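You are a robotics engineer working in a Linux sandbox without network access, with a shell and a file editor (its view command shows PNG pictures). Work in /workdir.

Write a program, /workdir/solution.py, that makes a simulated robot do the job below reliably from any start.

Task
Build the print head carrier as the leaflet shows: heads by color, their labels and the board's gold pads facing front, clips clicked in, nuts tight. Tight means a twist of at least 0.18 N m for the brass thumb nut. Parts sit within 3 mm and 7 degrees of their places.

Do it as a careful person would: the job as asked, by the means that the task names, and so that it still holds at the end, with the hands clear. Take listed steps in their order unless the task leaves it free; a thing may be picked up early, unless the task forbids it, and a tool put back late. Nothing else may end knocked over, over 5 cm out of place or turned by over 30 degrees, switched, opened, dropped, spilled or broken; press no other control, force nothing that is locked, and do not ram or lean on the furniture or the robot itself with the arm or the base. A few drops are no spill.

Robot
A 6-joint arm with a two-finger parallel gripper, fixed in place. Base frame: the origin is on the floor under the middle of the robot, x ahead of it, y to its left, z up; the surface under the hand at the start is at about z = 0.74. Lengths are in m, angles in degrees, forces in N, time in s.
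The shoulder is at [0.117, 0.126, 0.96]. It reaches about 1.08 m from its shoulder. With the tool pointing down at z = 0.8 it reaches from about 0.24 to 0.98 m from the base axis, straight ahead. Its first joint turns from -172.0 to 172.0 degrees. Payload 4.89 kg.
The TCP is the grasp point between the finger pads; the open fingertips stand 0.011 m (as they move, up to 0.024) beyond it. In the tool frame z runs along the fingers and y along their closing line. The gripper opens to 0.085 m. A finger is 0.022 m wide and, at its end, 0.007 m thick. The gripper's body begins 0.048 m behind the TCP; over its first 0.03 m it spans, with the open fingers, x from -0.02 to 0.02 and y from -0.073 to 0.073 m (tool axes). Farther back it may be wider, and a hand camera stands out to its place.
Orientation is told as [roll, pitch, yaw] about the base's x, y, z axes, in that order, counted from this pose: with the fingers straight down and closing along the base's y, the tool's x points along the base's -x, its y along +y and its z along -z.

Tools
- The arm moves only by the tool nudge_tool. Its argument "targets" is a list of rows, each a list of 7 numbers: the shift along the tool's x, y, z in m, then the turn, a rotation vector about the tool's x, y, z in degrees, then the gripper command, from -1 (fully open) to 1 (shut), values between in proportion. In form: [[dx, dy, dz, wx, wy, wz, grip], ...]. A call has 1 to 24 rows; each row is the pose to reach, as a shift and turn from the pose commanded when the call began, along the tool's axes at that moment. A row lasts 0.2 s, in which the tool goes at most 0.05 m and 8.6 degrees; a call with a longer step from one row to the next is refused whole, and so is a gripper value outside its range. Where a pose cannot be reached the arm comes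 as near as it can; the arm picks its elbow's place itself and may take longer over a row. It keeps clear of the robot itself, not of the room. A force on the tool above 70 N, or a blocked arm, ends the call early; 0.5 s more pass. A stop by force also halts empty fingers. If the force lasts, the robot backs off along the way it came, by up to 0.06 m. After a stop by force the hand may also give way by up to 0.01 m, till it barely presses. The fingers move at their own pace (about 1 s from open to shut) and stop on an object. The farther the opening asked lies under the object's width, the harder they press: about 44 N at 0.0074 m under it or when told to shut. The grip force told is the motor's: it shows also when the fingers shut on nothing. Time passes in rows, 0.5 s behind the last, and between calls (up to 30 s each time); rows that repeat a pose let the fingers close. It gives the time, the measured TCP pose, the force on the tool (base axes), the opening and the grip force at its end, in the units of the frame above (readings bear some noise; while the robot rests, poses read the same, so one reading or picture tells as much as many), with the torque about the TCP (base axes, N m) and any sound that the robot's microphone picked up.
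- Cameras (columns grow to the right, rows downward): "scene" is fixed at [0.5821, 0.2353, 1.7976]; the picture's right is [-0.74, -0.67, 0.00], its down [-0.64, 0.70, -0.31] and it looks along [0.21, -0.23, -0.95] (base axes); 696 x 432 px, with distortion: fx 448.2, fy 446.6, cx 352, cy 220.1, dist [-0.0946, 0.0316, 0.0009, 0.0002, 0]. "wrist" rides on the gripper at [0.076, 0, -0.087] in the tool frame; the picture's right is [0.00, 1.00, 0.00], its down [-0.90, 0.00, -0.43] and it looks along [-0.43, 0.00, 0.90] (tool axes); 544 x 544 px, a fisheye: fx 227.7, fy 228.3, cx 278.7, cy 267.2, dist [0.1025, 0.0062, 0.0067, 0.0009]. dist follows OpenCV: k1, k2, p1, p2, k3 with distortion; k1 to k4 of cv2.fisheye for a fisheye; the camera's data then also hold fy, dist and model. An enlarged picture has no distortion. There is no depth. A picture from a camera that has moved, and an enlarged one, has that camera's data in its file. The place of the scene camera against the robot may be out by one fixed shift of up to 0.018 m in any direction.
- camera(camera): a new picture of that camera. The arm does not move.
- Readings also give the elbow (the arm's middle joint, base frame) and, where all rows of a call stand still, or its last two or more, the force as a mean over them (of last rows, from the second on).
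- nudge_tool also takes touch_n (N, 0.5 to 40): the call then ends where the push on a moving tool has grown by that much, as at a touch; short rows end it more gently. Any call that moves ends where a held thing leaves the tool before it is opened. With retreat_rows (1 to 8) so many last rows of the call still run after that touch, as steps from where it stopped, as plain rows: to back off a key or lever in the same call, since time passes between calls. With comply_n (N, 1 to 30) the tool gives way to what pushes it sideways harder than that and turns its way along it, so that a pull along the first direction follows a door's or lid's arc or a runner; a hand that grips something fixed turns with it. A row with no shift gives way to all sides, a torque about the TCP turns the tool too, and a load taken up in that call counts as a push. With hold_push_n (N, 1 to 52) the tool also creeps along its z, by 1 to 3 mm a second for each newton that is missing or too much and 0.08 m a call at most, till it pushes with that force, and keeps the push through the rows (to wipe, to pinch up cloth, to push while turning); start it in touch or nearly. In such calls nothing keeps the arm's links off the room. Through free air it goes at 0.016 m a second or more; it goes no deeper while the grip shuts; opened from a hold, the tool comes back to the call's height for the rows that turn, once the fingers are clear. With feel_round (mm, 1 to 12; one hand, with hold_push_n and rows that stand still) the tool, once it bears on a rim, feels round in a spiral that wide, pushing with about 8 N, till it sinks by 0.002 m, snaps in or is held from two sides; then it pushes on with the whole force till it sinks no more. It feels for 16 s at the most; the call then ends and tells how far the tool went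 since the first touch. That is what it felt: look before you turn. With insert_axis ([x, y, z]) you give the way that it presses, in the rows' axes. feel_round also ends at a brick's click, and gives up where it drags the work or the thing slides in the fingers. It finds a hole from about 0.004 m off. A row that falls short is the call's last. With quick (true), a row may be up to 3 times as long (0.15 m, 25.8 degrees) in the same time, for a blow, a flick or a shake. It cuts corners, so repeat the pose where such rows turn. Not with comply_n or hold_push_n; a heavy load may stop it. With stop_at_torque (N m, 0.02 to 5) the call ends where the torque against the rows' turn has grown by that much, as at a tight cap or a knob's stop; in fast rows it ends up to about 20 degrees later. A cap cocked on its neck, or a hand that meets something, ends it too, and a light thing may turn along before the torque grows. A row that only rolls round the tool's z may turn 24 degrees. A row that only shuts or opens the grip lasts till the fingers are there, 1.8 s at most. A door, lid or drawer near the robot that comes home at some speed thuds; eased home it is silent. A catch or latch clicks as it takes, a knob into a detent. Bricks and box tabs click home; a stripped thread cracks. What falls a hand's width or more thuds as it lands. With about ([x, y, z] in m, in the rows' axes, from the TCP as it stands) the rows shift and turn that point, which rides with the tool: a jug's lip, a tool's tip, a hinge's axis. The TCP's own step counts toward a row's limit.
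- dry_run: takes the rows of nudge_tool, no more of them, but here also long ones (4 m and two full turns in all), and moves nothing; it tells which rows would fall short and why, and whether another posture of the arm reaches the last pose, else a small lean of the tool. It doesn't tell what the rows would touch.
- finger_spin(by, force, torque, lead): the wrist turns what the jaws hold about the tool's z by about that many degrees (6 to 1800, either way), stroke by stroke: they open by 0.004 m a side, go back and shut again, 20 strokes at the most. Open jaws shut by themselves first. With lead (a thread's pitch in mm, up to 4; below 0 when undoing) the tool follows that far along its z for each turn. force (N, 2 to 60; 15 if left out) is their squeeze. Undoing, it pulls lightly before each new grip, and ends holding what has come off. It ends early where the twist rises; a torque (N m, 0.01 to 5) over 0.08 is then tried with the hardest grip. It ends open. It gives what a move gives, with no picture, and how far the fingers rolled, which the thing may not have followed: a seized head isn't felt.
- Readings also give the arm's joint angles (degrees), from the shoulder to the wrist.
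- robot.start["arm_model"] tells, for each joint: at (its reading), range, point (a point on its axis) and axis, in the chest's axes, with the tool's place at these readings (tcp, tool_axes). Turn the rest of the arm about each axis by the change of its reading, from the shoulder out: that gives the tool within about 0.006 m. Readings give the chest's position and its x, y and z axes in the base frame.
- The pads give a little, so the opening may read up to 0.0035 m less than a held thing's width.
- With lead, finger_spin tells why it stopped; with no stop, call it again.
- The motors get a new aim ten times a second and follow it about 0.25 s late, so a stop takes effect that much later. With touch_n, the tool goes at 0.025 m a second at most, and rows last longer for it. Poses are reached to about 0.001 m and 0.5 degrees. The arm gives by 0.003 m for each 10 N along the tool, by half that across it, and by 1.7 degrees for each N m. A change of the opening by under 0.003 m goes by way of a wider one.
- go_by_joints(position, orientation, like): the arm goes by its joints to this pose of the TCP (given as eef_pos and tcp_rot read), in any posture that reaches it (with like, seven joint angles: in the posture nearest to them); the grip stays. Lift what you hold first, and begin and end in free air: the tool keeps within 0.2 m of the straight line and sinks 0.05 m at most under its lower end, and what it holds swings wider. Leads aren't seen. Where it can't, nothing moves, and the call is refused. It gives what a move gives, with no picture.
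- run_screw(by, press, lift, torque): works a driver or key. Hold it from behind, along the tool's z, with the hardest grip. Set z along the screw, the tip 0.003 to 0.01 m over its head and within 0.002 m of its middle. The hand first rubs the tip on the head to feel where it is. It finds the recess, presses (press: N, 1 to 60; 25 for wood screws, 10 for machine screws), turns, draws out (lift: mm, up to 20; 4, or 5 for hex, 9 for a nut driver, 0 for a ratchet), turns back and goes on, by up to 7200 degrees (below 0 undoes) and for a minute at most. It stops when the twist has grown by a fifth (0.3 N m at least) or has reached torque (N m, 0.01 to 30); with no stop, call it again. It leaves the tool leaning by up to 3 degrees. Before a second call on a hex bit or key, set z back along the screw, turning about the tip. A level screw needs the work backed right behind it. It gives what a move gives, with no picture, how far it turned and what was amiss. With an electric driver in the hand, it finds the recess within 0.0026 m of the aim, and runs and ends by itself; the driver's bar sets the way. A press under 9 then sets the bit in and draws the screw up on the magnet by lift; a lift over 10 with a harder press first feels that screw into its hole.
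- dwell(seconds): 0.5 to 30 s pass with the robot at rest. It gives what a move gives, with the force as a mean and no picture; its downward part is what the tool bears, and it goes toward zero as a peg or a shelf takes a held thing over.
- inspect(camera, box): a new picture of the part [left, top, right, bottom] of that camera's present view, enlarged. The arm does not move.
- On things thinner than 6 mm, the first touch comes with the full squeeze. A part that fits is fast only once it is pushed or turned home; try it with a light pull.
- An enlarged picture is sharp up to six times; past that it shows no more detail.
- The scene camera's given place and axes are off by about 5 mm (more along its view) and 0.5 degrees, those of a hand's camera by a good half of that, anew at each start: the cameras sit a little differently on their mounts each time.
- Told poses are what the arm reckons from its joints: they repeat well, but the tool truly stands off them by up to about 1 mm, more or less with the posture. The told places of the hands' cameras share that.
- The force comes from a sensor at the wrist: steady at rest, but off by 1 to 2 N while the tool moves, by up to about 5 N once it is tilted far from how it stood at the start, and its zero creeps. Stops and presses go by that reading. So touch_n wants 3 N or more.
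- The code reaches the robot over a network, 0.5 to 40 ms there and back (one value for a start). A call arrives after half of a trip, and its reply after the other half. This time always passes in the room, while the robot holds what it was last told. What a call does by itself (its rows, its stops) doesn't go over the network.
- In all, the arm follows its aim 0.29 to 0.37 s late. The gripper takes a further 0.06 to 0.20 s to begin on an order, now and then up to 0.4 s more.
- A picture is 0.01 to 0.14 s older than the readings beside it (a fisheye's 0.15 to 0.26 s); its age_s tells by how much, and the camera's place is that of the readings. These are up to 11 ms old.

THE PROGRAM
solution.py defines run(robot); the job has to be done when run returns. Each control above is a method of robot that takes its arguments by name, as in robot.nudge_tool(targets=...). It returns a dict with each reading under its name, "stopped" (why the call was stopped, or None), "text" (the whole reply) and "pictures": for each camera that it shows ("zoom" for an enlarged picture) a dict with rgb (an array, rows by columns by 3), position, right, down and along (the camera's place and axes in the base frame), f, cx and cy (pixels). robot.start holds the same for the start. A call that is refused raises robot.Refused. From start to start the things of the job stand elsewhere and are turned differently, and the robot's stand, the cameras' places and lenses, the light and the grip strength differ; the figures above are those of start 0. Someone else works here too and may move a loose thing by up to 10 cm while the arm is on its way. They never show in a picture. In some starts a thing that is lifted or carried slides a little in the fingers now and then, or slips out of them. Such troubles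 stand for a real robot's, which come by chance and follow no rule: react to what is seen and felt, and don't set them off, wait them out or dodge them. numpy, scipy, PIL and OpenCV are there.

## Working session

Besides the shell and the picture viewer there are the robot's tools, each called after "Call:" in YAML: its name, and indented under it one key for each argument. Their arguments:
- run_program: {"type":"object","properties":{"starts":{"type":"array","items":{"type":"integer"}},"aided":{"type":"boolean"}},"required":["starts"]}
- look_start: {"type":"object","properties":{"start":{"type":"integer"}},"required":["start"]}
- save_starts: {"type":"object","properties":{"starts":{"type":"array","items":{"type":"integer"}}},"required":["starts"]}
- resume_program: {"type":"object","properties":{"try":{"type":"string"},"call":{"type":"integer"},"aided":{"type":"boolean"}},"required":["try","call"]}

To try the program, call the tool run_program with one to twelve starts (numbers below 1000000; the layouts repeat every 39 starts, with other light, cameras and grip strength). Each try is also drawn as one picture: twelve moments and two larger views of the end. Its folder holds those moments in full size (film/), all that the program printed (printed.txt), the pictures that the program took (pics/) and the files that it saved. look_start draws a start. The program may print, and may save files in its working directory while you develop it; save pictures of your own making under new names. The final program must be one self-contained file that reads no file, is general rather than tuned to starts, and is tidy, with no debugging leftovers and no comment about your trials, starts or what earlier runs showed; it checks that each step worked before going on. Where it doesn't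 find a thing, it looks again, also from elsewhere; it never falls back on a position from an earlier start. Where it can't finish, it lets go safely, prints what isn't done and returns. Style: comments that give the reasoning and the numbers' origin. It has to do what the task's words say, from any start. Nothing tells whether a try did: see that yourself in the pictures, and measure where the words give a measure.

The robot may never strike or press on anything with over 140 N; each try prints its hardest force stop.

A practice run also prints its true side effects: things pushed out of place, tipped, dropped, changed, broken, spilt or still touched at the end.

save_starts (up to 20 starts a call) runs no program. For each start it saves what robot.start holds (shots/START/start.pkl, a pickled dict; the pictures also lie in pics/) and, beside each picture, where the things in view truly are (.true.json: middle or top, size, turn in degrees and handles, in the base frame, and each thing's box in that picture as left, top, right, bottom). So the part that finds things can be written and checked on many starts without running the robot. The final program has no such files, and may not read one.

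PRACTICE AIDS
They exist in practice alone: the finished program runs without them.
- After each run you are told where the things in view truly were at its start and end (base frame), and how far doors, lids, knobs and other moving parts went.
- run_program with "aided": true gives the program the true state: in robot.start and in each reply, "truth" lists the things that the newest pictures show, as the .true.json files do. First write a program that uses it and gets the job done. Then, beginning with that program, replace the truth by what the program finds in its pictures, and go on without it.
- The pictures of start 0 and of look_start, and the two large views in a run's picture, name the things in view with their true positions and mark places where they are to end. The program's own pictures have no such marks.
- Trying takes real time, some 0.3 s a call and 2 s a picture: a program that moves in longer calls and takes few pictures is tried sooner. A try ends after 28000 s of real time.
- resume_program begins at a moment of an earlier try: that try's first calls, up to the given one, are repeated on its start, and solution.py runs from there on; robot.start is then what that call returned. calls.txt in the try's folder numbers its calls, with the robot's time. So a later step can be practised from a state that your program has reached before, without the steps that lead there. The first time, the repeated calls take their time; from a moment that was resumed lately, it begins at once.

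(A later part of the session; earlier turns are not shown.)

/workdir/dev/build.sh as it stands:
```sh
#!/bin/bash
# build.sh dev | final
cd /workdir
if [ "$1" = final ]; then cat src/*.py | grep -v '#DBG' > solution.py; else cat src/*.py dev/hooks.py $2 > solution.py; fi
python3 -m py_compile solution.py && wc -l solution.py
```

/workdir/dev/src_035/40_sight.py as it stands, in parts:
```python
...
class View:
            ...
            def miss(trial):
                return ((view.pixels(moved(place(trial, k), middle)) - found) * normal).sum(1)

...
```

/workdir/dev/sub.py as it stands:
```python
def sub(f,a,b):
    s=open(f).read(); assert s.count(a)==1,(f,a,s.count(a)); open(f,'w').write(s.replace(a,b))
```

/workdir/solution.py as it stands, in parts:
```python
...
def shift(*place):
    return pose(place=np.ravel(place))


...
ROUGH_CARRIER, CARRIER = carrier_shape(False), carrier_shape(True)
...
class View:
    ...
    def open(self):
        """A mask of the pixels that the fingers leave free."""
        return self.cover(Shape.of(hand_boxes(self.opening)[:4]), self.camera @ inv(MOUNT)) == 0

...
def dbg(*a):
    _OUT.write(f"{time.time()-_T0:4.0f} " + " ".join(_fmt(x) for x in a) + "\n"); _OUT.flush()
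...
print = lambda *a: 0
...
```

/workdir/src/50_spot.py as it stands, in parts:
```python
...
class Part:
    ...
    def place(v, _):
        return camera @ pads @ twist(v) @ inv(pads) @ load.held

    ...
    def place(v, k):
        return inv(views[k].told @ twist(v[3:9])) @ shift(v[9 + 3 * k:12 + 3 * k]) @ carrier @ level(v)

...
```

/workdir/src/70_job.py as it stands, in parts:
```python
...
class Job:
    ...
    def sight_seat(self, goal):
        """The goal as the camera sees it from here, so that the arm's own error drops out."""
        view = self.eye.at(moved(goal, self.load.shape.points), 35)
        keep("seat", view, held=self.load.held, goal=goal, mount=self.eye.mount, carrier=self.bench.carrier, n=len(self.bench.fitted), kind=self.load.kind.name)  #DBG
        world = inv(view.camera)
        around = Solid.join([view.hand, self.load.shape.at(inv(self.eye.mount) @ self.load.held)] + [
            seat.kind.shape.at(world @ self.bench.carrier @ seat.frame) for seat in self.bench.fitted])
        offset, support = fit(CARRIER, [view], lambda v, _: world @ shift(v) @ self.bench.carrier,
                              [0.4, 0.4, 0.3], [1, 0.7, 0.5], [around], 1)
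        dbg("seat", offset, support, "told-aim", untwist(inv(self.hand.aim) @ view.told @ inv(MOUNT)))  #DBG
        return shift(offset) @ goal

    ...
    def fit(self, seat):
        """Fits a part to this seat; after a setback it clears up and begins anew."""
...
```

View /workdir/dev/m.png

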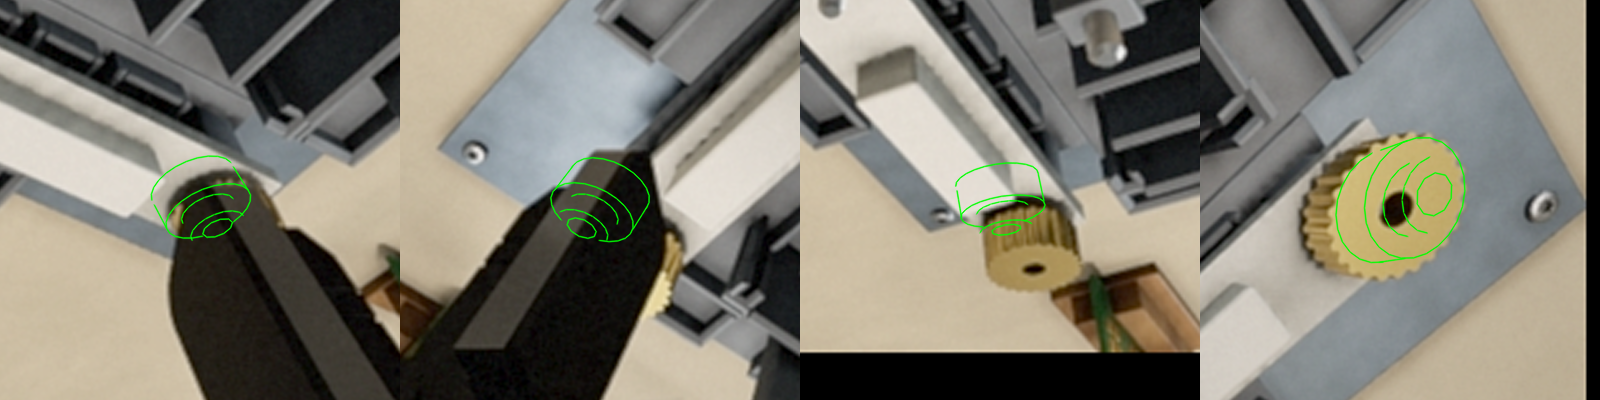

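```bash
cd /workdir && dev/build.sh final && grep -n "dbg\|keep(\|_TRUTH\|truth\|DBG\|self.state" solution.py; cat > dev/lint.py <<'E'
import ast,builtins,symtable,re,collections
src=open('solution.py').read(); top=symtable.symtable(src,'s','exec')
defined={s.get_name() for s in top.get_symbols() if s.is_assigned() or s.is_imported() or s.is_namespace()}
def walk(t):
    for s in t.get_symbols():
        if s.is_global() and s.is_referenced() and s.get_name() not in defined and not hasattr(builtins,s.get_name()): print('undefined',s.get_name(),t.get_name())
        if t.get_type()=='function' and s.is_local() and not s.is_referenced() and not s.get_name().startswith('_') and s.get_name()!='self' and not any(s.get_name() in [x.get_name() for x in c.get_symbols()] for c in t.get_children()): print('unused',s.get_name(),'in',t.get_name())
    for c in t.get_children(): walk(c)
walk(top)
words=collections.Counter(re.findall(r'[A-Za-z_]\w*',src))
for n in ast.walk(ast.parse(src)):
    if isinstance(n,(ast.FunctionDef,ast.ClassDef)) and words[n.name]<2: print('once',n.name)
    if isinstance(n,ast.Attribute) and words[n.attr]<2 and isinstance(n.value,(ast.Name,ast.Attribute)) and ast.unparse(n.value).startswith('self'): print('attr once',ast.unparse(n))
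print([d for d in defined if words[d]<2])
E
python3 dev/lint.py; awk 'length>120' solution.py | wc -l; grep -n -i "trial\|start [0-9]\|runs\b" solution.py | cut -c1-140
```

```text
2115 solution.py
unused .0 in genexpr
unused key in genexpr
unused .0 in genexpr
unused area in skin
unused flips in __init__
unused .0 in genexpr
unused .0 in genexpr
unused .0 in genexpr
unused .0 in genexpr
unused .0 in genexpr
unused .0 in genexpr
unused .0 in genexpr
unused command in rows
unused .0 in genexpr
unused .0 in genexpr
unused .0 in genexpr
unused frame in lying
unused .0 in genexpr
unused .0 in genexpr
unused .0 in genexpr
unused twins in spot_fallen
unused .0 in genexpr
unused mm in blurred
unused points in settled
unused .0 in genexpr
unused .0 in genexpr
unused .0 in genexpr
unused .0 in genexpr
unused .0 in genexpr
unused .0 in genexpr
unused kind in doubtful
unused kind in twins
unused part in forget
unused but in obstacles
unused .0 in genexpr
unused .0 in genexpr
unused .0 in genexpr
unused .0 in genexpr
unused step in way_room
unused .0 in genexpr
unused .0 in genexpr
unused .0 in genexpr
unused inward in route
unused back in route
unused up in route
unused .0 in genexpr
unused .0 in genexpr
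unused tips in takings
unused ways in takings
unused frames in stages
unused .0 in genexpr
unused .0 in genexpr
unused .0 in genexpr
unused rated in pinch
unused frames in pinch
unused .0 in genexpr
unused .0 in genexpr
unused .0 in genexpr
unused .0 in genexpr
unused support in sight_seat
unused .0 in genexpr
unused .0 in genexpr
once run
attr once self.hand.robot.inspect
attr once self.bench.parts.index
attr once self.random.choice
['run']
0
615:        """Runs through the poses in one call, a row each; tells whether the arm got to the last."""
787:            def miss(trial):
788:                return ((view.pixels(moved(place(trial, k), middle)) - found) * normal).sum(1)
1111:    # Each trial: how far it may go along the pads, downward and in pitch; its start; its doubt.
1113:        trials = [((2, 0.3, 0.3), x, 0, abs(x) / 200) for x in (0, -2, 2, -4, 4)]
1115:        trials = ([((0.25, 0.25, 0.2), 0, 0, 0)]
1120:    for (along, downward, pitch), x, z, doubt in trials:
```

```bash
cd /workdir && cat > /tmp/e.py <<'E'
exec(open('dev/sub.py').read())
S='src/50_spot.py'; J='src/70_job.py'; V='src/40_sight.py'
sub(J,'''        offset, support = fit(CARRIER, [view], lambda v, _: world @ shift(v) @ self.bench.carrier,
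                              [0.4, 0.4, 0.3], [1, 0.7, 0.5], [around], 1)
        dbg("seat", offset, support, ''','''        offset, _ = fit(CARRIER, [view], lambda v, _: world @ shift(v) @ self.bench.carrier,
                        [0.4, 0.4, 0.3], [1, 0.7, 0.5], [around], 1)
        dbg("seat", offset, _, ''')
s=open(S).read().replace('# Each trial: how far it may go along the pads, downward and in pitch; its start; its doubt.','# Each guess: how far it may go along the pads, downward and in pitch; where it begins; its doubt.').replace('trials = [(','guesses = [(').replace('''trials = ([((0.25, 0.25, 0.2), 0, 0, 0)]
                  + [((0.25, 4, 1.5), 0, z, 0.04 + z / 300) for z in (0, 3, 6, 9, 13)]
                  + [((3, 3, 1.5), x, z, 0.12 if max(load.shape.size) > 60 else 0.3)
                     for x''','''guesses = ([((0.25, 0.25, 0.2), 0, 0, 0)]
                   + [((0.25, 4, 1.5), 0, z, 0.04 + z / 300) for z in (0, 3, 6, 9, 13)]
                   + [((3, 3, 1.5), x, z, 0.12 if max(load.shape.size) > 60 else 0.3)
                      for x''').replace('doubt in trials','doubt in guesses'); open(S,'w').write(s)
s=open(V).read().replace('miss(trial)','miss(guess)').replace('place(trial, k)','place(guess, k)'); open(V,'w').write(s)
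E
python3 /tmp/e.py; dev/build.sh final; grep -c trial solution.py; python3 dev/lint.py | grep -v "^unused"; cp solution.py dev/final_037.py; cp -r src dev/src_037
```

```text
2115 solution.py
0
once run
attr once self.hand.robot.inspect
attr once self.bench.parts.index
attr once self.random.choice
['run']
```

Call:
run_program:
  starts: [20,21]

```text
start 20: the program ran to its end; ended at 1732 s after 559 calls; force stops 0; side effects: none; picture: runs/037_start20/film.png
truly, at the start (base frame, m): rod bearing middle [0.69, -0.116, 0.75], turned -164.0 degrees; rod bearing middle [0.564, 0.002, 0.75], turned -98.0 degrees; oil felt middle [0.568, 0.144, 0.75], turned 147.0 degrees; bearing cover middle [0.558, 0.25, 0.749], turned 136.0 degrees; contact board middle [0.833, 0.347, 0.769], turned -107.0 degrees; brass thumb nut middle [0.641, 0.387, 0.748], turned -104.0 degrees; brass thumb nut middle [0.771, 0.448, 0.748], turned -5.0 degrees; encoder fork middle [0.711, -0.422, 0.753], turned -18.0 degrees; line sensor middle [0.88, -0.043, 0.754], turned 38.0 degrees; cable clamp middle [0.59, -0.271, 0.752], turned -4.0 degrees; belt anchor middle [0.864, -0.202, 0.751], turned -89.0 degrees; black print head middle [0.62, -0.107, 0.772], turned -90.0 degrees; cyan print head middle [0.555, -0.048, 0.772], turned -47.0 degrees; magenta print head middle [0.825, -0.116, 0.772], turned -117.0 degrees; yellow print head middle [0.653, -0.18, 0.772], turned -76.0 degrees; latch bar middle [0.681, -0.258, 0.747], turned -11.0 degrees
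truly, at the end (base frame, m): rod bearing middle [0.783, 0.036, 0.774], turned 90.0 degrees; rod bearing middle [0.783, 0.093, 0.774], turned 90.0 degrees; oil felt middle [0.783, 0.065, 0.774], turned -90.0 degrees; bearing cover middle [0.784, 0.064, 0.793], turned -90.0 degrees; contact board middle [0.751, 0.065, 0.787], turned -90.0 degrees; brass thumb nut middle [0.783, 0.011, 0.798], turned -122.0 degrees; brass thumb nut middle [0.783, 0.119, 0.798], turned -180.0 degrees; encoder fork middle [0.751, 0.151, 0.778], turned -90.0 degrees; line sensor middle [0.707, 0.151, 0.778], turned 90.0 degrees; cable clamp middle [0.745, -0.021, 0.776], turned -90.0 degrees; belt anchor middle [0.823, 0.065, 0.775], turned -90.0 degrees; black print head middle [0.725, 0.101, 0.796], turned -90.0 degrees; cyan print head middle [0.725, 0.077, 0.796], turned -90.0 degrees; magenta print head middle [0.725, 0.053, 0.796], turned -90.0 degrees; yellow print head middle [0.725, 0.029, 0.796], turned -90.0 degrees; latch bar middle [0.725, 0.065, 0.836], turned -90.0 degrees
Trying again: the fingers missed the oil felt.
Trying again: the brass thumb nut slipped out of the fingers.
Trying again: the brass thumb nut slipped out of the fingers.
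Trying again: the belt anchor slipped out of the fingers.
Trying again: the latch bar slipped out of the fingers.
All parts are fitted.

start 21: the program ran to its end; ended at 1349 s after 458 calls; force stops 0; side effects: none; picture: runs/037_start21/film.png
truly, at the start (base frame, m): rod bearing middle [0.904, 0.197, 0.75], turned -55.0 degrees; rod bearing middle [0.613, 0.126, 0.75], turned 159.0 degrees; oil felt middle [0.837, 0.407, 0.75], turned 103.0 degrees; bearing cover middle [0.54, 0.412, 0.749], turned 99.0 degrees; contact board middle [0.71, 0.307, 0.769], turned -73.0 degrees; brass thumb nut middle [0.63, 0.298, 0.748], turned -67.0 degrees; brass thumb nut middle [0.88, 0.315, 0.748], turned -150.0 degrees; encoder fork middle [0.679, -0.228, 0.753], turned 147.0 degrees; line sensor middle [0.547, 0.058, 0.754], turned -46.0 degrees; cable clamp middle [0.579, 0.01, 0.752], turned -172.0 degrees; belt anchor middle [0.885, -0.117, 0.751], turned 86.0 degrees; black print head middle [0.774, -0.129, 0.772], turned 125.0 degrees; cyan print head middle [0.62, -0.1, 0.772], turned -103.0 degrees; magenta print head middle [0.573, -0.159, 0.772], turned 68.0 degrees; yellow print head middle [0.784, -0.264, 0.772], turned -127.0 degrees; latch bar middle [0.58, -0.341, 0.747], turned 43.0 degrees
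truly, at the end (base frame, m): rod bearing middle [0.783, 0.036, 0.774], turned 90.0 degrees; rod bearing middle [0.783, 0.093, 0.774], turned -90.0 degrees; oil felt middle [0.783, 0.065, 0.774], turned -90.0 degrees; bearing cover middle [0.784, 0.064, 0.793], turned 90.0 degrees; contact board middle [0.752, 0.065, 0.787], turned -90.0 degrees; brass thumb nut middle [0.783, 0.119, 0.798], turned 144.0 degrees; brass thumb nut middle [0.783, 0.011, 0.798], turned 145.0 degrees; encoder fork middle [0.751, 0.151, 0.778], turned -90.0 degrees; line sensor middle [0.707, 0.151, 0.778], turned 0.0 degrees; cable clamp middle [0.745, -0.021, 0.776], turned 90.0 degrees; belt anchor middle [0.823, 0.065, 0.775], turned -90.0 degrees; black print head middle [0.725, 0.101, 0.796], turned -90.0 degrees; cyan print head middle [0.725, 0.077, 0.796], turned -90.0 degrees; magenta print head middle [0.725, 0.053, 0.796], turned -90.0 degrees; yellow print head middle [0.725, 0.029, 0.796], turned -90.0 degrees; latch bar middle [0.725, 0.065, 0.836], turned 90.0 degrees
Trying again: the rod bearing slipped out of the fingers.
Trying again: the bearing cover slipped out of the fingers.
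Trying again: the brass thumb nut slipped out of the fingers.
Trying again: the latch bar slipped out of the fingers.
All parts are fitted.
```

```bash
cd /workdir; ls; cmp solution.py dev/final_037.py && echo same; wc -l solution.py; ls runs | tail -5
```

```text
__pycache__
dev
pics
runs
shots
solution.py
src
start0
same
2115 solution.py
036_start274
036_start275
036_start276
037_start20
037_start21
```

View /workdir/runs/037_start20/film.png

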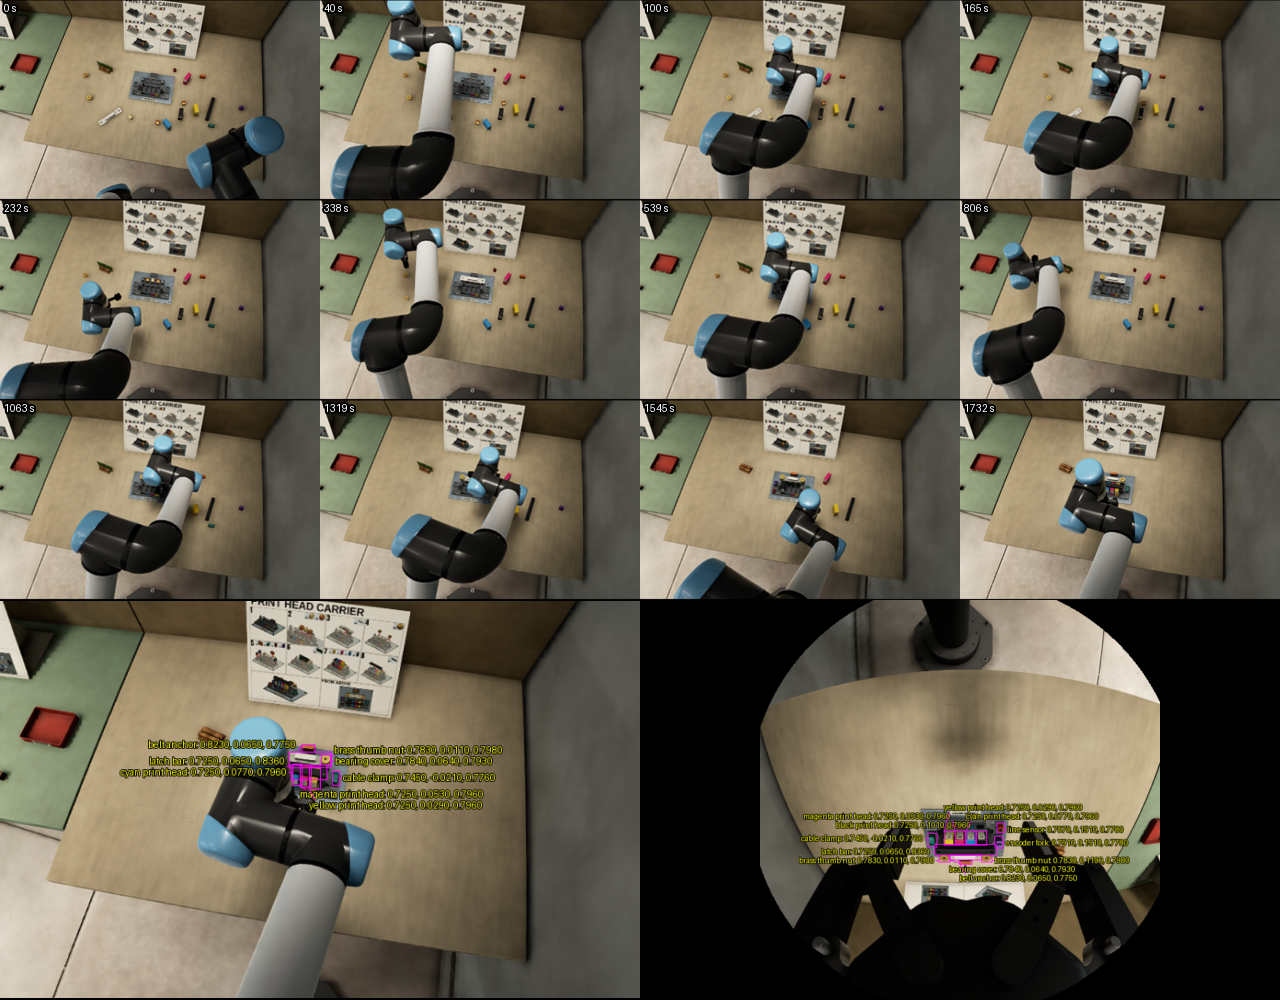

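Call:
run_program:
  starts: [22,23,24,25,26,27,28,29]
  aided: false

```text
start 22: the program ran to its end; ended at 1090 s after 376 calls; force stops 0; side effects: none; picture: runs/038_start22/film.png
truly, at the start (base frame, m): rod bearing middle [0.801, 0.514, 0.75], turned 166.0 degrees; rod bearing middle [0.734, 0.45, 0.75], turned 171.0 degrees; oil felt middle [0.81, 0.32, 0.75], turned -39.0 degrees; bearing cover middle [0.563, 0.133, 0.749], turned -109.0 degrees; contact board middle [0.9, 0.368, 0.769], turned -72.0 degrees; brass thumb nut middle [0.772, 0.582, 0.748], turned -90.0 degrees; brass thumb nut middle [0.759, 0.395, 0.748], turned -97.0 degrees; encoder fork middle [0.626, -0.16, 0.753], turned -123.0 degrees; line sensor middle [0.921, 0.229, 0.754], turned 169.0 degrees; cable clamp middle [0.915, -0.214, 0.752], turned 153.0 degrees; belt anchor middle [0.898, -0.254, 0.751], turned 8.0 degrees; black print head middle [0.675, -0.023, 0.772], turned -89.0 degrees; cyan print head middle [0.641, 0.045, 0.772], turned -113.0 degrees; magenta print head middle [0.667, -0.074, 0.772], turned -108.0 degrees; yellow print head middle [0.795, -0.09, 0.772], turned -59.0 degrees; latch bar middle [0.873, -0.091, 0.747], turned -98.0 degrees
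truly, at the end (base frame, m): rod bearing middle [0.783, 0.137, 0.774], turned 90.0 degrees; rod bearing middle [0.783, 0.193, 0.774], turned -90.0 degrees; oil felt middle [0.783, 0.165, 0.774], turned -90.0 degrees; bearing cover middle [0.784, 0.164, 0.793], turned -90.0 degrees; contact board middle [0.751, 0.165, 0.787], turned -90.0 degrees; brass thumb nut middle [0.783, 0.111, 0.798], turned 108.0 degrees; brass thumb nut middle [0.783, 0.219, 0.798], turned -40.0 degrees; encoder fork middle [0.751, 0.251, 0.778], turned -90.0 degrees; line sensor middle [0.707, 0.251, 0.778], turned -180.0 degrees; cable clamp middle [0.745, 0.079, 0.776], turned 90.0 degrees; belt anchor middle [0.823, 0.165, 0.775], turned -90.0 degrees; black print head middle [0.725, 0.201, 0.796], turned -90.0 degrees; cyan print head middle [0.725, 0.177, 0.796], turned -90.0 degrees; magenta print head middle [0.725, 0.153, 0.796], turned -90.0 degrees; yellow print head middle [0.725, 0.129, 0.796], turned -90.0 degrees; latch bar middle [0.725, 0.165, 0.836], turned -90.0 degrees
All parts are fitted.

start 23: the program ran to its end; ended at 1210 s after 404 calls; force stops 0; side effects: none; picture: runs/038_start23/film.png
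truly, at the start (base frame, m): rod bearing middle [0.911, 0.244, 0.75], turned -3.0 degrees; rod bearing middle [0.858, 0.222, 0.75], turned -9.0 degrees; oil felt middle [0.714, 0.115, 0.75], turned 96.0 degrees; bearing cover middle [0.741, 0.483, 0.749], turned -28.0 degrees; contact board middle [0.989, 0.275, 0.769], turned -122.0 degrees; brass thumb nut middle [0.683, 0.383, 0.748], turned -91.0 degrees; brass thumb nut middle [0.862, 0.404, 0.748], turned -112.0 degrees; encoder fork middle [0.953, 0.166, 0.753], turned 76.0 degrees; line sensor middle [0.799, -0.334, 0.754], turned -40.0 degrees; cable clamp middle [0.896, -0.148, 0.752], turned 50.0 degrees; belt anchor middle [1.019, -0.348, 0.751], turned 166.0 degrees; black print head middle [0.797, -0.124, 0.772], turned 47.0 degrees; cyan print head middle [0.747, -0.22, 0.772], turned -81.0 degrees; magenta print head middle [0.694, -0.161, 0.772], turned -120.0 degrees; yellow print head middle [0.683, -0.258, 0.772], turned -103.0 degrees; latch bar middle [0.958, -0.224, 0.747], turned -94.0 degrees
truly, at the end (base frame, m): bearing cover middle [0.883, 0.015, 0.793], turned 90.0 degrees; contact board middle [0.852, 0.015, 0.787], turned -90.0 degrees; brass thumb nut middle [0.883, 0.069, 0.798], turned 104.0 degrees; brass thumb nut middle [0.883, -0.039, 0.798], turned 131.0 degrees; encoder fork middle [0.851, 0.101, 0.778], turned -90.0 degrees; line sensor middle [0.807, 0.101, 0.778], turned -90.0 degrees; cable clamp middle [0.845, -0.071, 0.776], turned -90.0 degrees; belt anchor middle [0.923, 0.015, 0.775], turned 91.0 degrees; black print head middle [0.825, 0.051, 0.796], turned -90.0 degrees; cyan print head middle [0.825, 0.027, 0.796], turned -90.0 degrees; magenta print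 head middle [0.825, 0.003, 0.796], turned -90.0 degrees; yellow print head middle [0.825, -0.021, 0.796], turned -90.0 degrees; latch bar middle [0.825, 0.015, 0.836], turned 90.0 degrees
Trying again: the brass thumb nut slipped out of the fingers.
All parts are fitted.

start 24: the program ran to its end; ended at 1119 s after 392 calls; force stops 0; side effects: none; picture: runs/038_start24/film.png
truly, at the start (base frame, m): rod bearing middle [0.732, 0.284, 0.75], turned 64.0 degrees; rod bearing middle [0.922, 0.168, 0.75], turned -39.0 degrees; oil felt middle [0.653, 0.265, 0.75], turned -180.0 degrees; bearing cover middle [0.782, 0.429, 0.749], turned 5.0 degrees; contact board middle [0.871, 0.319, 0.769], turned -113.0 degrees; brass thumb nut middle [0.641, 0.462, 0.748], turned -96.0 degrees; brass thumb nut middle [0.79, 0.379, 0.748], turned -90.0 degrees; encoder fork middle [0.694, -0.147, 0.753], turned 155.0 degrees; line sensor middle [0.901, 0.045, 0.754], turned -162.0 degrees; cable clamp middle [0.623, -0.29, 0.752], turned 97.0 degrees; belt anchor middle [0.808, -0.045, 0.751], turned 13.0 degrees; black print head middle [0.73, -0.06, 0.772], turned 83.0 degrees; cyan print head middle [0.626, -0.054, 0.772], turned -114.0 degrees; magenta print head middle [0.777, -0.143, 0.772], turned -61.0 degrees; yellow print head middle [0.563, -0.173, 0.772], turned -108.0 degrees; latch bar middle [0.863, -0.152, 0.747], turned 116.0 degrees
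truly, at the end (base frame, m): rod bearing middle [0.783, 0.143, 0.774], turned 90.0 degrees; rod bearing middle [0.783, 0.087, 0.774], turned 90.0 degrees; oil felt middle [0.783, 0.115, 0.774], turned 90.0 degrees; bearing cover middle [0.784, 0.114, 0.793], turned -90.0 degrees; contact board middle [0.751, 0.115, 0.787], turned -90.0 degrees; brass thumb nut middle [0.783, 0.061, 0.798], turned 43.0 degrees; brass thumb nut middle [0.783, 0.169, 0.798], turned -156.0 degrees; encoder fork middle [0.751, 0.201, 0.778], turned -90.0 degrees; line sensor middle [0.707, 0.201, 0.778], turned -90.0 degrees; cable clamp middle [0.745, 0.029, 0.776], turned -90.0 degrees; belt anchor middle [0.823, 0.115, 0.775], turned -90.0 degrees; black print head middle [0.725, 0.151, 0.796], turned -90.0 degrees; cyan print head middle [0.725, 0.127, 0.796], turned -90.0 degrees; magenta print head middle [0.725, 0.103, 0.796], turned -90.0 degrees; yellow print head middle [0.725, 0.079, 0.796], turned -90.0 degrees; latch bar middle [0.725, 0.115, 0.836], turned -90.0 degrees
Trying again: the fingers missed the rod bearing.
All parts are fitted.

start 25: the program ran to its end; ended at 1156 s after 394 calls; force stops 0; side effects: none; picture: runs/038_start25/film.png
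truly, at the start (base frame, m): rod bearing middle [0.841, 0.115, 0.75], turned 98.0 degrees; rod bearing middle [0.556, -0.109, 0.75], turned -21.0 degrees; oil felt middle [0.614, 0.032, 0.75], turned 47.0 degrees; bearing cover middle [0.661, 0.16, 0.749], turned -107.0 degrees; contact board middle [0.801, 0.193, 0.769], turned -77.0 degrees; brass thumb nut middle [0.67, 0.273, 0.748], turned -94.0 degrees; brass thumb nut middle [0.8, 0.28, 0.748], turned -67.0 degrees; encoder fork middle [0.935, -0.5, 0.753], turned 31.0 degrees; line sensor middle [0.863, -0.184, 0.754], turned -87.0 degrees; cable clamp middle [0.586, -0.312, 0.752], turned 116.0 degrees; belt anchor middle [0.509, -0.203, 0.751], turned -133.0 degrees; black print head middle [0.631, -0.148, 0.772], turned -91.0 degrees; cyan print head middle [0.68, -0.236, 0.772], turned 75.0 degrees; magenta print head middle [0.693, -0.338, 0.772], turned 68.0 degrees; yellow print head middle [0.654, -0.403, 0.772], turned -125.0 degrees; latch bar middle [0.786, -0.316, 0.747], turned 118.0 degrees
truly, at the end (base frame, m): rod bearing middle [0.783, -0.007, 0.774], turned -90.0 degrees; rod bearing middle [0.783, -0.063, 0.774], turned -90.0 degrees; oil felt middle [0.783, -0.035, 0.774], turned -90.0 degrees; bearing cover middle [0.784, -0.036, 0.793], turned 90.0 degrees; contact board middle [0.752, -0.035, 0.787], turned -90.0 degrees; brass thumb nut middle [0.783, 0.019, 0.798], turned 66.0 degrees; brass thumb nut middle [0.783, -0.089, 0.798], turned -23.0 degrees; encoder fork middle [0.751, 0.051, 0.778], turned -90.0 degrees; line sensor middle [0.707, 0.051, 0.778], turned 180.0 degrees; cable clamp middle [0.745, -0.121, 0.776], turned -90.0 degrees; belt anchor middle [0.823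, -0.035, 0.775], turned 90.0 degrees; black print head middle [0.725, 0.001, 0.796], turned -90.0 degrees; cyan print head middle [0.725, -0.023, 0.796], turned -90.0 degrees; magenta print head middle [0.725, -0.047, 0.796], turned -90.0 degrees; yellow print head middle [0.725, -0.071, 0.796], turned -90.0 degrees; latch bar middle [0.725, -0.035, 0.836], turned -90.0 degrees
All parts are fitted.

start 26: the program ran to its end; ended at 1109 s after 391 calls; force stops 0; side effects: none; picture: runs/038_start26/film.png
truly, at the start (base frame, m): rod bearing middle [0.819, 0.185, 0.75], turned -101.0 degrees; rod bearing middle [0.46, 0.512, 0.75], turned 95.0 degrees; oil felt middle [0.524, 0.191, 0.75], turned -32.0 degrees; bearing cover middle [0.539, 0.377, 0.749], turned -124.0 degrees; contact board middle [0.795, 0.482, 0.769], turned -71.0 degrees; brass thumb nut middle [0.596, 0.526, 0.748], turned -87.0 degrees; brass thumb nut middle [0.653, 0.478, 0.748], turned -59.0 degrees; encoder fork middle [0.785, 0.406, 0.753], turned -177.0 degrees; line sensor middle [0.809, 0.342, 0.754], turned 162.0 degrees; cable clamp middle [0.791, 0.095, 0.752], turned 62.0 degrees; belt anchor middle [0.75, 0.056, 0.751], turned 17.0 degrees; black print head middle [0.651, -0.008, 0.772], turned -93.0 degrees; cyan print head middle [0.507, 0.07, 0.772], turned -67.0 degrees; magenta print head middle [0.606, -0.075, 0.772], turned -61.0 degrees; yellow print head middle [0.72, -0.088, 0.772], turned 119.0 degrees; latch bar middle [0.946, -0.081, 0.747], turned 167.0 degrees
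truly, at the end (base frame, m): rod bearing middle [0.683, 0.243, 0.774], turned -90.0 degrees; rod bearing middle [0.683, 0.187, 0.774], turned 90.0 degrees; oil felt middle [0.683, 0.215, 0.774], turned -90.0 degrees; bearing cover middle [0.684, 0.214, 0.793], turned -90.0 degrees; contact board middle [0.652, 0.215, 0.787], turned -90.0 degrees; brass thumb nut middle [0.683, 0.269, 0.798], turned -107.0 degrees; brass thumb nut middle [0.683, 0.161, 0.798], turned 9.0 degrees; encoder fork middle [0.651, 0.301, 0.778], turned 90.0 degrees; line sensor middle [0.607, 0.301, 0.778], turned 90.0 degrees; cable clamp middle [0.645, 0.129, 0.776], turned -90.0 degrees; belt anchor middle [0.723, 0.215, 0.775], turned 90.0 degrees; black print head middle [0.625, 0.251, 0.796], turned -90.0 degrees; cyan print head middle [0.625, 0.227, 0.796], turned -90.0 degrees; magenta print head middle [0.625, 0.203, 0.796], turned -90.0 degrees; yellow print head middle [0.625, 0.179, 0.796], turned -90.0 degrees; latch bar middle [0.625, 0.215, 0.836], turned -90.0 degrees
All parts are fitted.

start 27: the program ran to its end; ended at 1528 s after 521 calls; force stops 0; side effects: none; picture: runs/038_start27/film.png
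truly, at the start (base frame, m): rod bearing middle [0.573, 0.306, 0.75], turned -78.0 degrees; rod bearing middle [0.936, 0.148, 0.75], turned 14.0 degrees; oil felt middle [0.74, 0.156, 0.75], turned 23.0 degrees; bearing cover middle [0.849, 0.297, 0.749], turned -84.0 degrees; contact board middle [1.002, 0.184, 0.769], turned -55.0 degrees; brass thumb nut middle [0.697, 0.293, 0.748], turned -64.0 degrees; brass thumb nut middle [0.862, 0.2, 0.748], turned -84.0 degrees; encoder fork middle [0.837, -0.193, 0.753], turned -100.0 degrees; line sensor middle [0.847, -0.455, 0.754], turned -70.0 degrees; cable clamp middle [0.703, -0.4, 0.752], turned 145.0 degrees; belt anchor middle [0.899, -0.365, 0.751], turned -113.0 degrees; black print head middle [0.666, -0.227, 0.772], turned -104.0 degrees; cyan print head middle [0.764, -0.271, 0.772], turned -108.0 degrees; magenta print head middle [0.746, -0.197, 0.772], turned -111.0 degrees; yellow print head middle [0.65, -0.294, 0.772], turned -100.0 degrees; latch bar middle [0.63, -0.079, 0.747], turned -126.0 degrees
truly, at the end (base frame, m): bearing cover middle [0.833, -0.034, 0.793], turned 90.0 degrees; contact board middle [0.802, -0.035, 0.787], turned -90.0 degrees; brass thumb nut middle [0.833, 0.019, 0.798], turned -82.0 degrees; brass thumb nut middle [0.833, -0.089, 0.798], turned 109.0 degrees; encoder fork middle [0.801, 0.051, 0.778], turned -90.0 degrees; line sensor middle [0.757, 0.051, 0.778], turned 90.0 degrees; cable clamp middle [0.795, -0.121, 0.776], turned 90.0 degrees; belt anchor middle [0.873, -0.035, 0.775], turned -90.0 degrees; black print head middle [0.775, 0.001, 0.796], turned -91.0 degrees; cyan print head middle [0.775, -0.023, 0.796], turned -90.0 degrees; magenta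 print head middle [0.775, -0.047, 0.796], turned -90.0 degrees; yellow print head middle [0.775, -0.071, 0.796], turned -90.0 degrees; latch bar middle [0.775, -0.035, 0.836], turned 90.0 degrees
Trying again: the brass thumb nut slipped out of the fingers.
Trying again: the brass thumb nut slipped out of the fingers.
Trying again: the fingers missed the brass thumb nut.
Trying again: the brass thumb nut slipped out of the fingers.
Trying again: the brass thumb nut slipped out of the fingers.
Trying again: the contact board slipped out of the fingers.
Trying again: there was no proper hold on the contact board.
All parts are fitted.

start 28: the program ran to its end; ended at 1672 s after 566 calls; force stops 0; side effects: none; picture: runs/038_start28/film.png
truly, at the start (base frame, m): rod bearing middle [0.913, -0.055, 0.75], turned 33.0 degrees; rod bearing middle [0.941, 0.443, 0.75], turned -7.0 degrees; oil felt middle [0.865, 0.274, 0.75], turned 61.0 degrees; bearing cover middle [0.714, 0.242, 0.749], turned 28.0 degrees; contact board middle [0.927, 0.365, 0.769], turned -76.0 degrees; brass thumb nut middle [0.836, 0.398, 0.748], turned -66.0 degrees; brass thumb nut middle [0.782, 0.334, 0.748], turned -174.0 degrees; encoder fork middle [0.955, 0.116, 0.753], turned 156.0 degrees; line sensor middle [0.717, 0.12, 0.754], turned -7.0 degrees; cable clamp middle [0.72, 0.049, 0.752], turned 29.0 degrees; belt anchor middle [0.813, -0.285, 0.751], turned 46.0 degrees; black print head middle [0.718, -0.073, 0.772], turned -73.0 degrees; cyan print head middle [0.87, -0.107, 0.772], turned 80.0 degrees; magenta print head middle [0.666, -0.135, 0.772], turned -124.0 degrees; yellow print head middle [0.871, -0.259, 0.772], turned -72.0 degrees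; latch bar middle [0.984, -0.247, 0.747], turned 38.0 degrees
truly, at the end (base frame, m): bearing cover middle [0.884, 0.114, 0.793], turned 90.0 degrees; contact board middle [0.852, 0.115, 0.787], turned -90.0 degrees; brass thumb nut middle [0.883, 0.061, 0.798], turned -55.0 degrees; brass thumb nut middle [0.883, 0.169, 0.798], turned -141.0 degrees; encoder fork middle [0.851, 0.201, 0.778], turned 90.0 degrees; line sensor middle [0.807, 0.201, 0.778], turned 0.0 degrees; cable clamp middle [0.845, 0.029, 0.776], turned -90.0 degrees; belt anchor middle [0.923, 0.115, 0.775], turned -90.0 degrees; black print head middle [0.825, 0.151, 0.796], turned -90.0 degrees; cyan print head middle [0.825, 0.127, 0.796], turned -90.0 degrees; magenta print head middle [0.825, 0.103, 0.796], turned -90.0 degrees; yellow print head middle [0.825, 0.079, 0.796], turned -90.0 degrees; latch bar middle [0.825, 0.115, 0.836], turned 90.0 degrees
Trying again: the rod bearing slipped out of the fingers.
Trying again: the oil felt slipped out of the fingers.
Trying again: the rod bearing slipped out of the fingers.
Trying again: the rod bearing slipped out of the fingers.
Trying again: the bearing cover slipped out of the fingers.
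Trying again: the brass thumb nut slipped out of the fingers.
All parts are fitted.

start 29: the program ran to its end; ended at 1163 s after 397 calls; force stops 0; side effects: none; picture: runs/038_start29/film.png
truly, at the start (base frame, m): rod bearing middle [0.768, 0.28, 0.75], turned -12.0 degrees; rod bearing middle [0.809, 0.52, 0.75], turned -129.0 degrees; oil felt middle [0.976, 0.454, 0.75], turned -111.0 degrees; bearing cover middle [0.678, 0.239, 0.749], turned -132.0 degrees; contact board middle [0.809, 0.367, 0.769], turned -90.0 degrees; brass thumb nut middle [0.668, 0.378, 0.748], turned -88.0 degrees; brass thumb nut middle [0.81, 0.463, 0.748], turned -103.0 degrees; encoder fork middle [0.864, -0.073, 0.753], turned 87.0 degrees; line sensor middle [0.851, -0.199, 0.754], turned -12.0 degrees; cable clamp middle [0.648, -0.077, 0.752], turned 139.0 degrees; belt anchor middle [0.988, -0.029, 0.751], turned 118.0 degrees; black print head middle [0.742, 0.036, 0.772], turned -14.0 degrees; cyan print head middle [0.81, -0.106, 0.772], turned -67.0 degrees; magenta print head middle [0.719, -0.09, 0.772], turned -93.0 degrees; yellow print head middle [0.798, -0.181, 0.772], turned 97.0 degrees; latch bar middle [0.628, 0.076, 0.747], turned 82.0 degrees
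truly, at the end (base frame, m): rod bearing middle [0.883, 0.143, 0.774], turned -90.0 degrees; rod bearing middle [0.883, 0.087, 0.774], turned -90.0 degrees; oil felt middle [0.883, 0.115, 0.774], turned -90.0 degrees; bearing cover middle [0.884, 0.115, 0.793], turned 90.0 degrees; contact board middle [0.852, 0.115, 0.787], turned -90.0 degrees; brass thumb nut middle [0.883, 0.169, 0.798], turned 107.0 degrees; brass thumb nut middle [0.883, 0.061, 0.798], turned -91.0 degrees; encoder fork middle [0.851, 0.201, 0.778], turned 89.0 degrees; line sensor middle [0.807, 0.201, 0.778], turned -90.0 degrees; cable clamp middle [0.845, 0.029, 0.776], turned -90.0 degrees; belt anchor middle [0.923, 0.115, 0.775], turned -90.0 degrees; black print head middle [0.825, 0.151, 0.796], turned -90.0 degrees; cyan print head middle [0.825, 0.127, 0.796], turned -90.0 degrees; magenta print head middle [0.825, 0.103, 0.796], turned -90.0 degrees; yellow print head middle [0.825, 0.079, 0.796], turned -90.0 degrees; latch bar middle [0.825, 0.115, 0.836], turned -90.0 degrees
All parts are fitted.
```

```bash
cd /workdir; ls runs/038_start27; head -30 runs/038_start27/calls.txt | cut -c1-250
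```

```text
calls.txt
film
film.png
pics
printed.txt
solution.py
1 2.9 s nudge_tool
2 2.9 s inspect
3 5.4 s nudge_tool
4 5.4 s inspect
5 8.2 s nudge_tool
6 8.2 s inspect
7 11.1 s nudge_tool
8 11.1 s inspect
9 15.8 s nudge_tool
10 15.8 s inspect
11 18.6 s nudge_tool
12 18.6 s inspect
13 21.5 s nudge_tool
14 21.5 s inspect
15 28.1 s nudge_tool
16 29.1 s nudge_tool
17 29.1 s inspect
18 31.2 s nudge_tool
19 31.2 s inspect
20 33.5 s nudge_tool
21 33.5 s inspect
22 35.5 s nudge_tool
23 35.5 s inspect
24 37.4 s nudge_tool
25 37.4 s inspect
26 39.3 s nudge_tool
27 39.3 s inspect
28 41.2 s nudge_tool
29 41.2 s inspect
30 43.0 s nudge_tool
```

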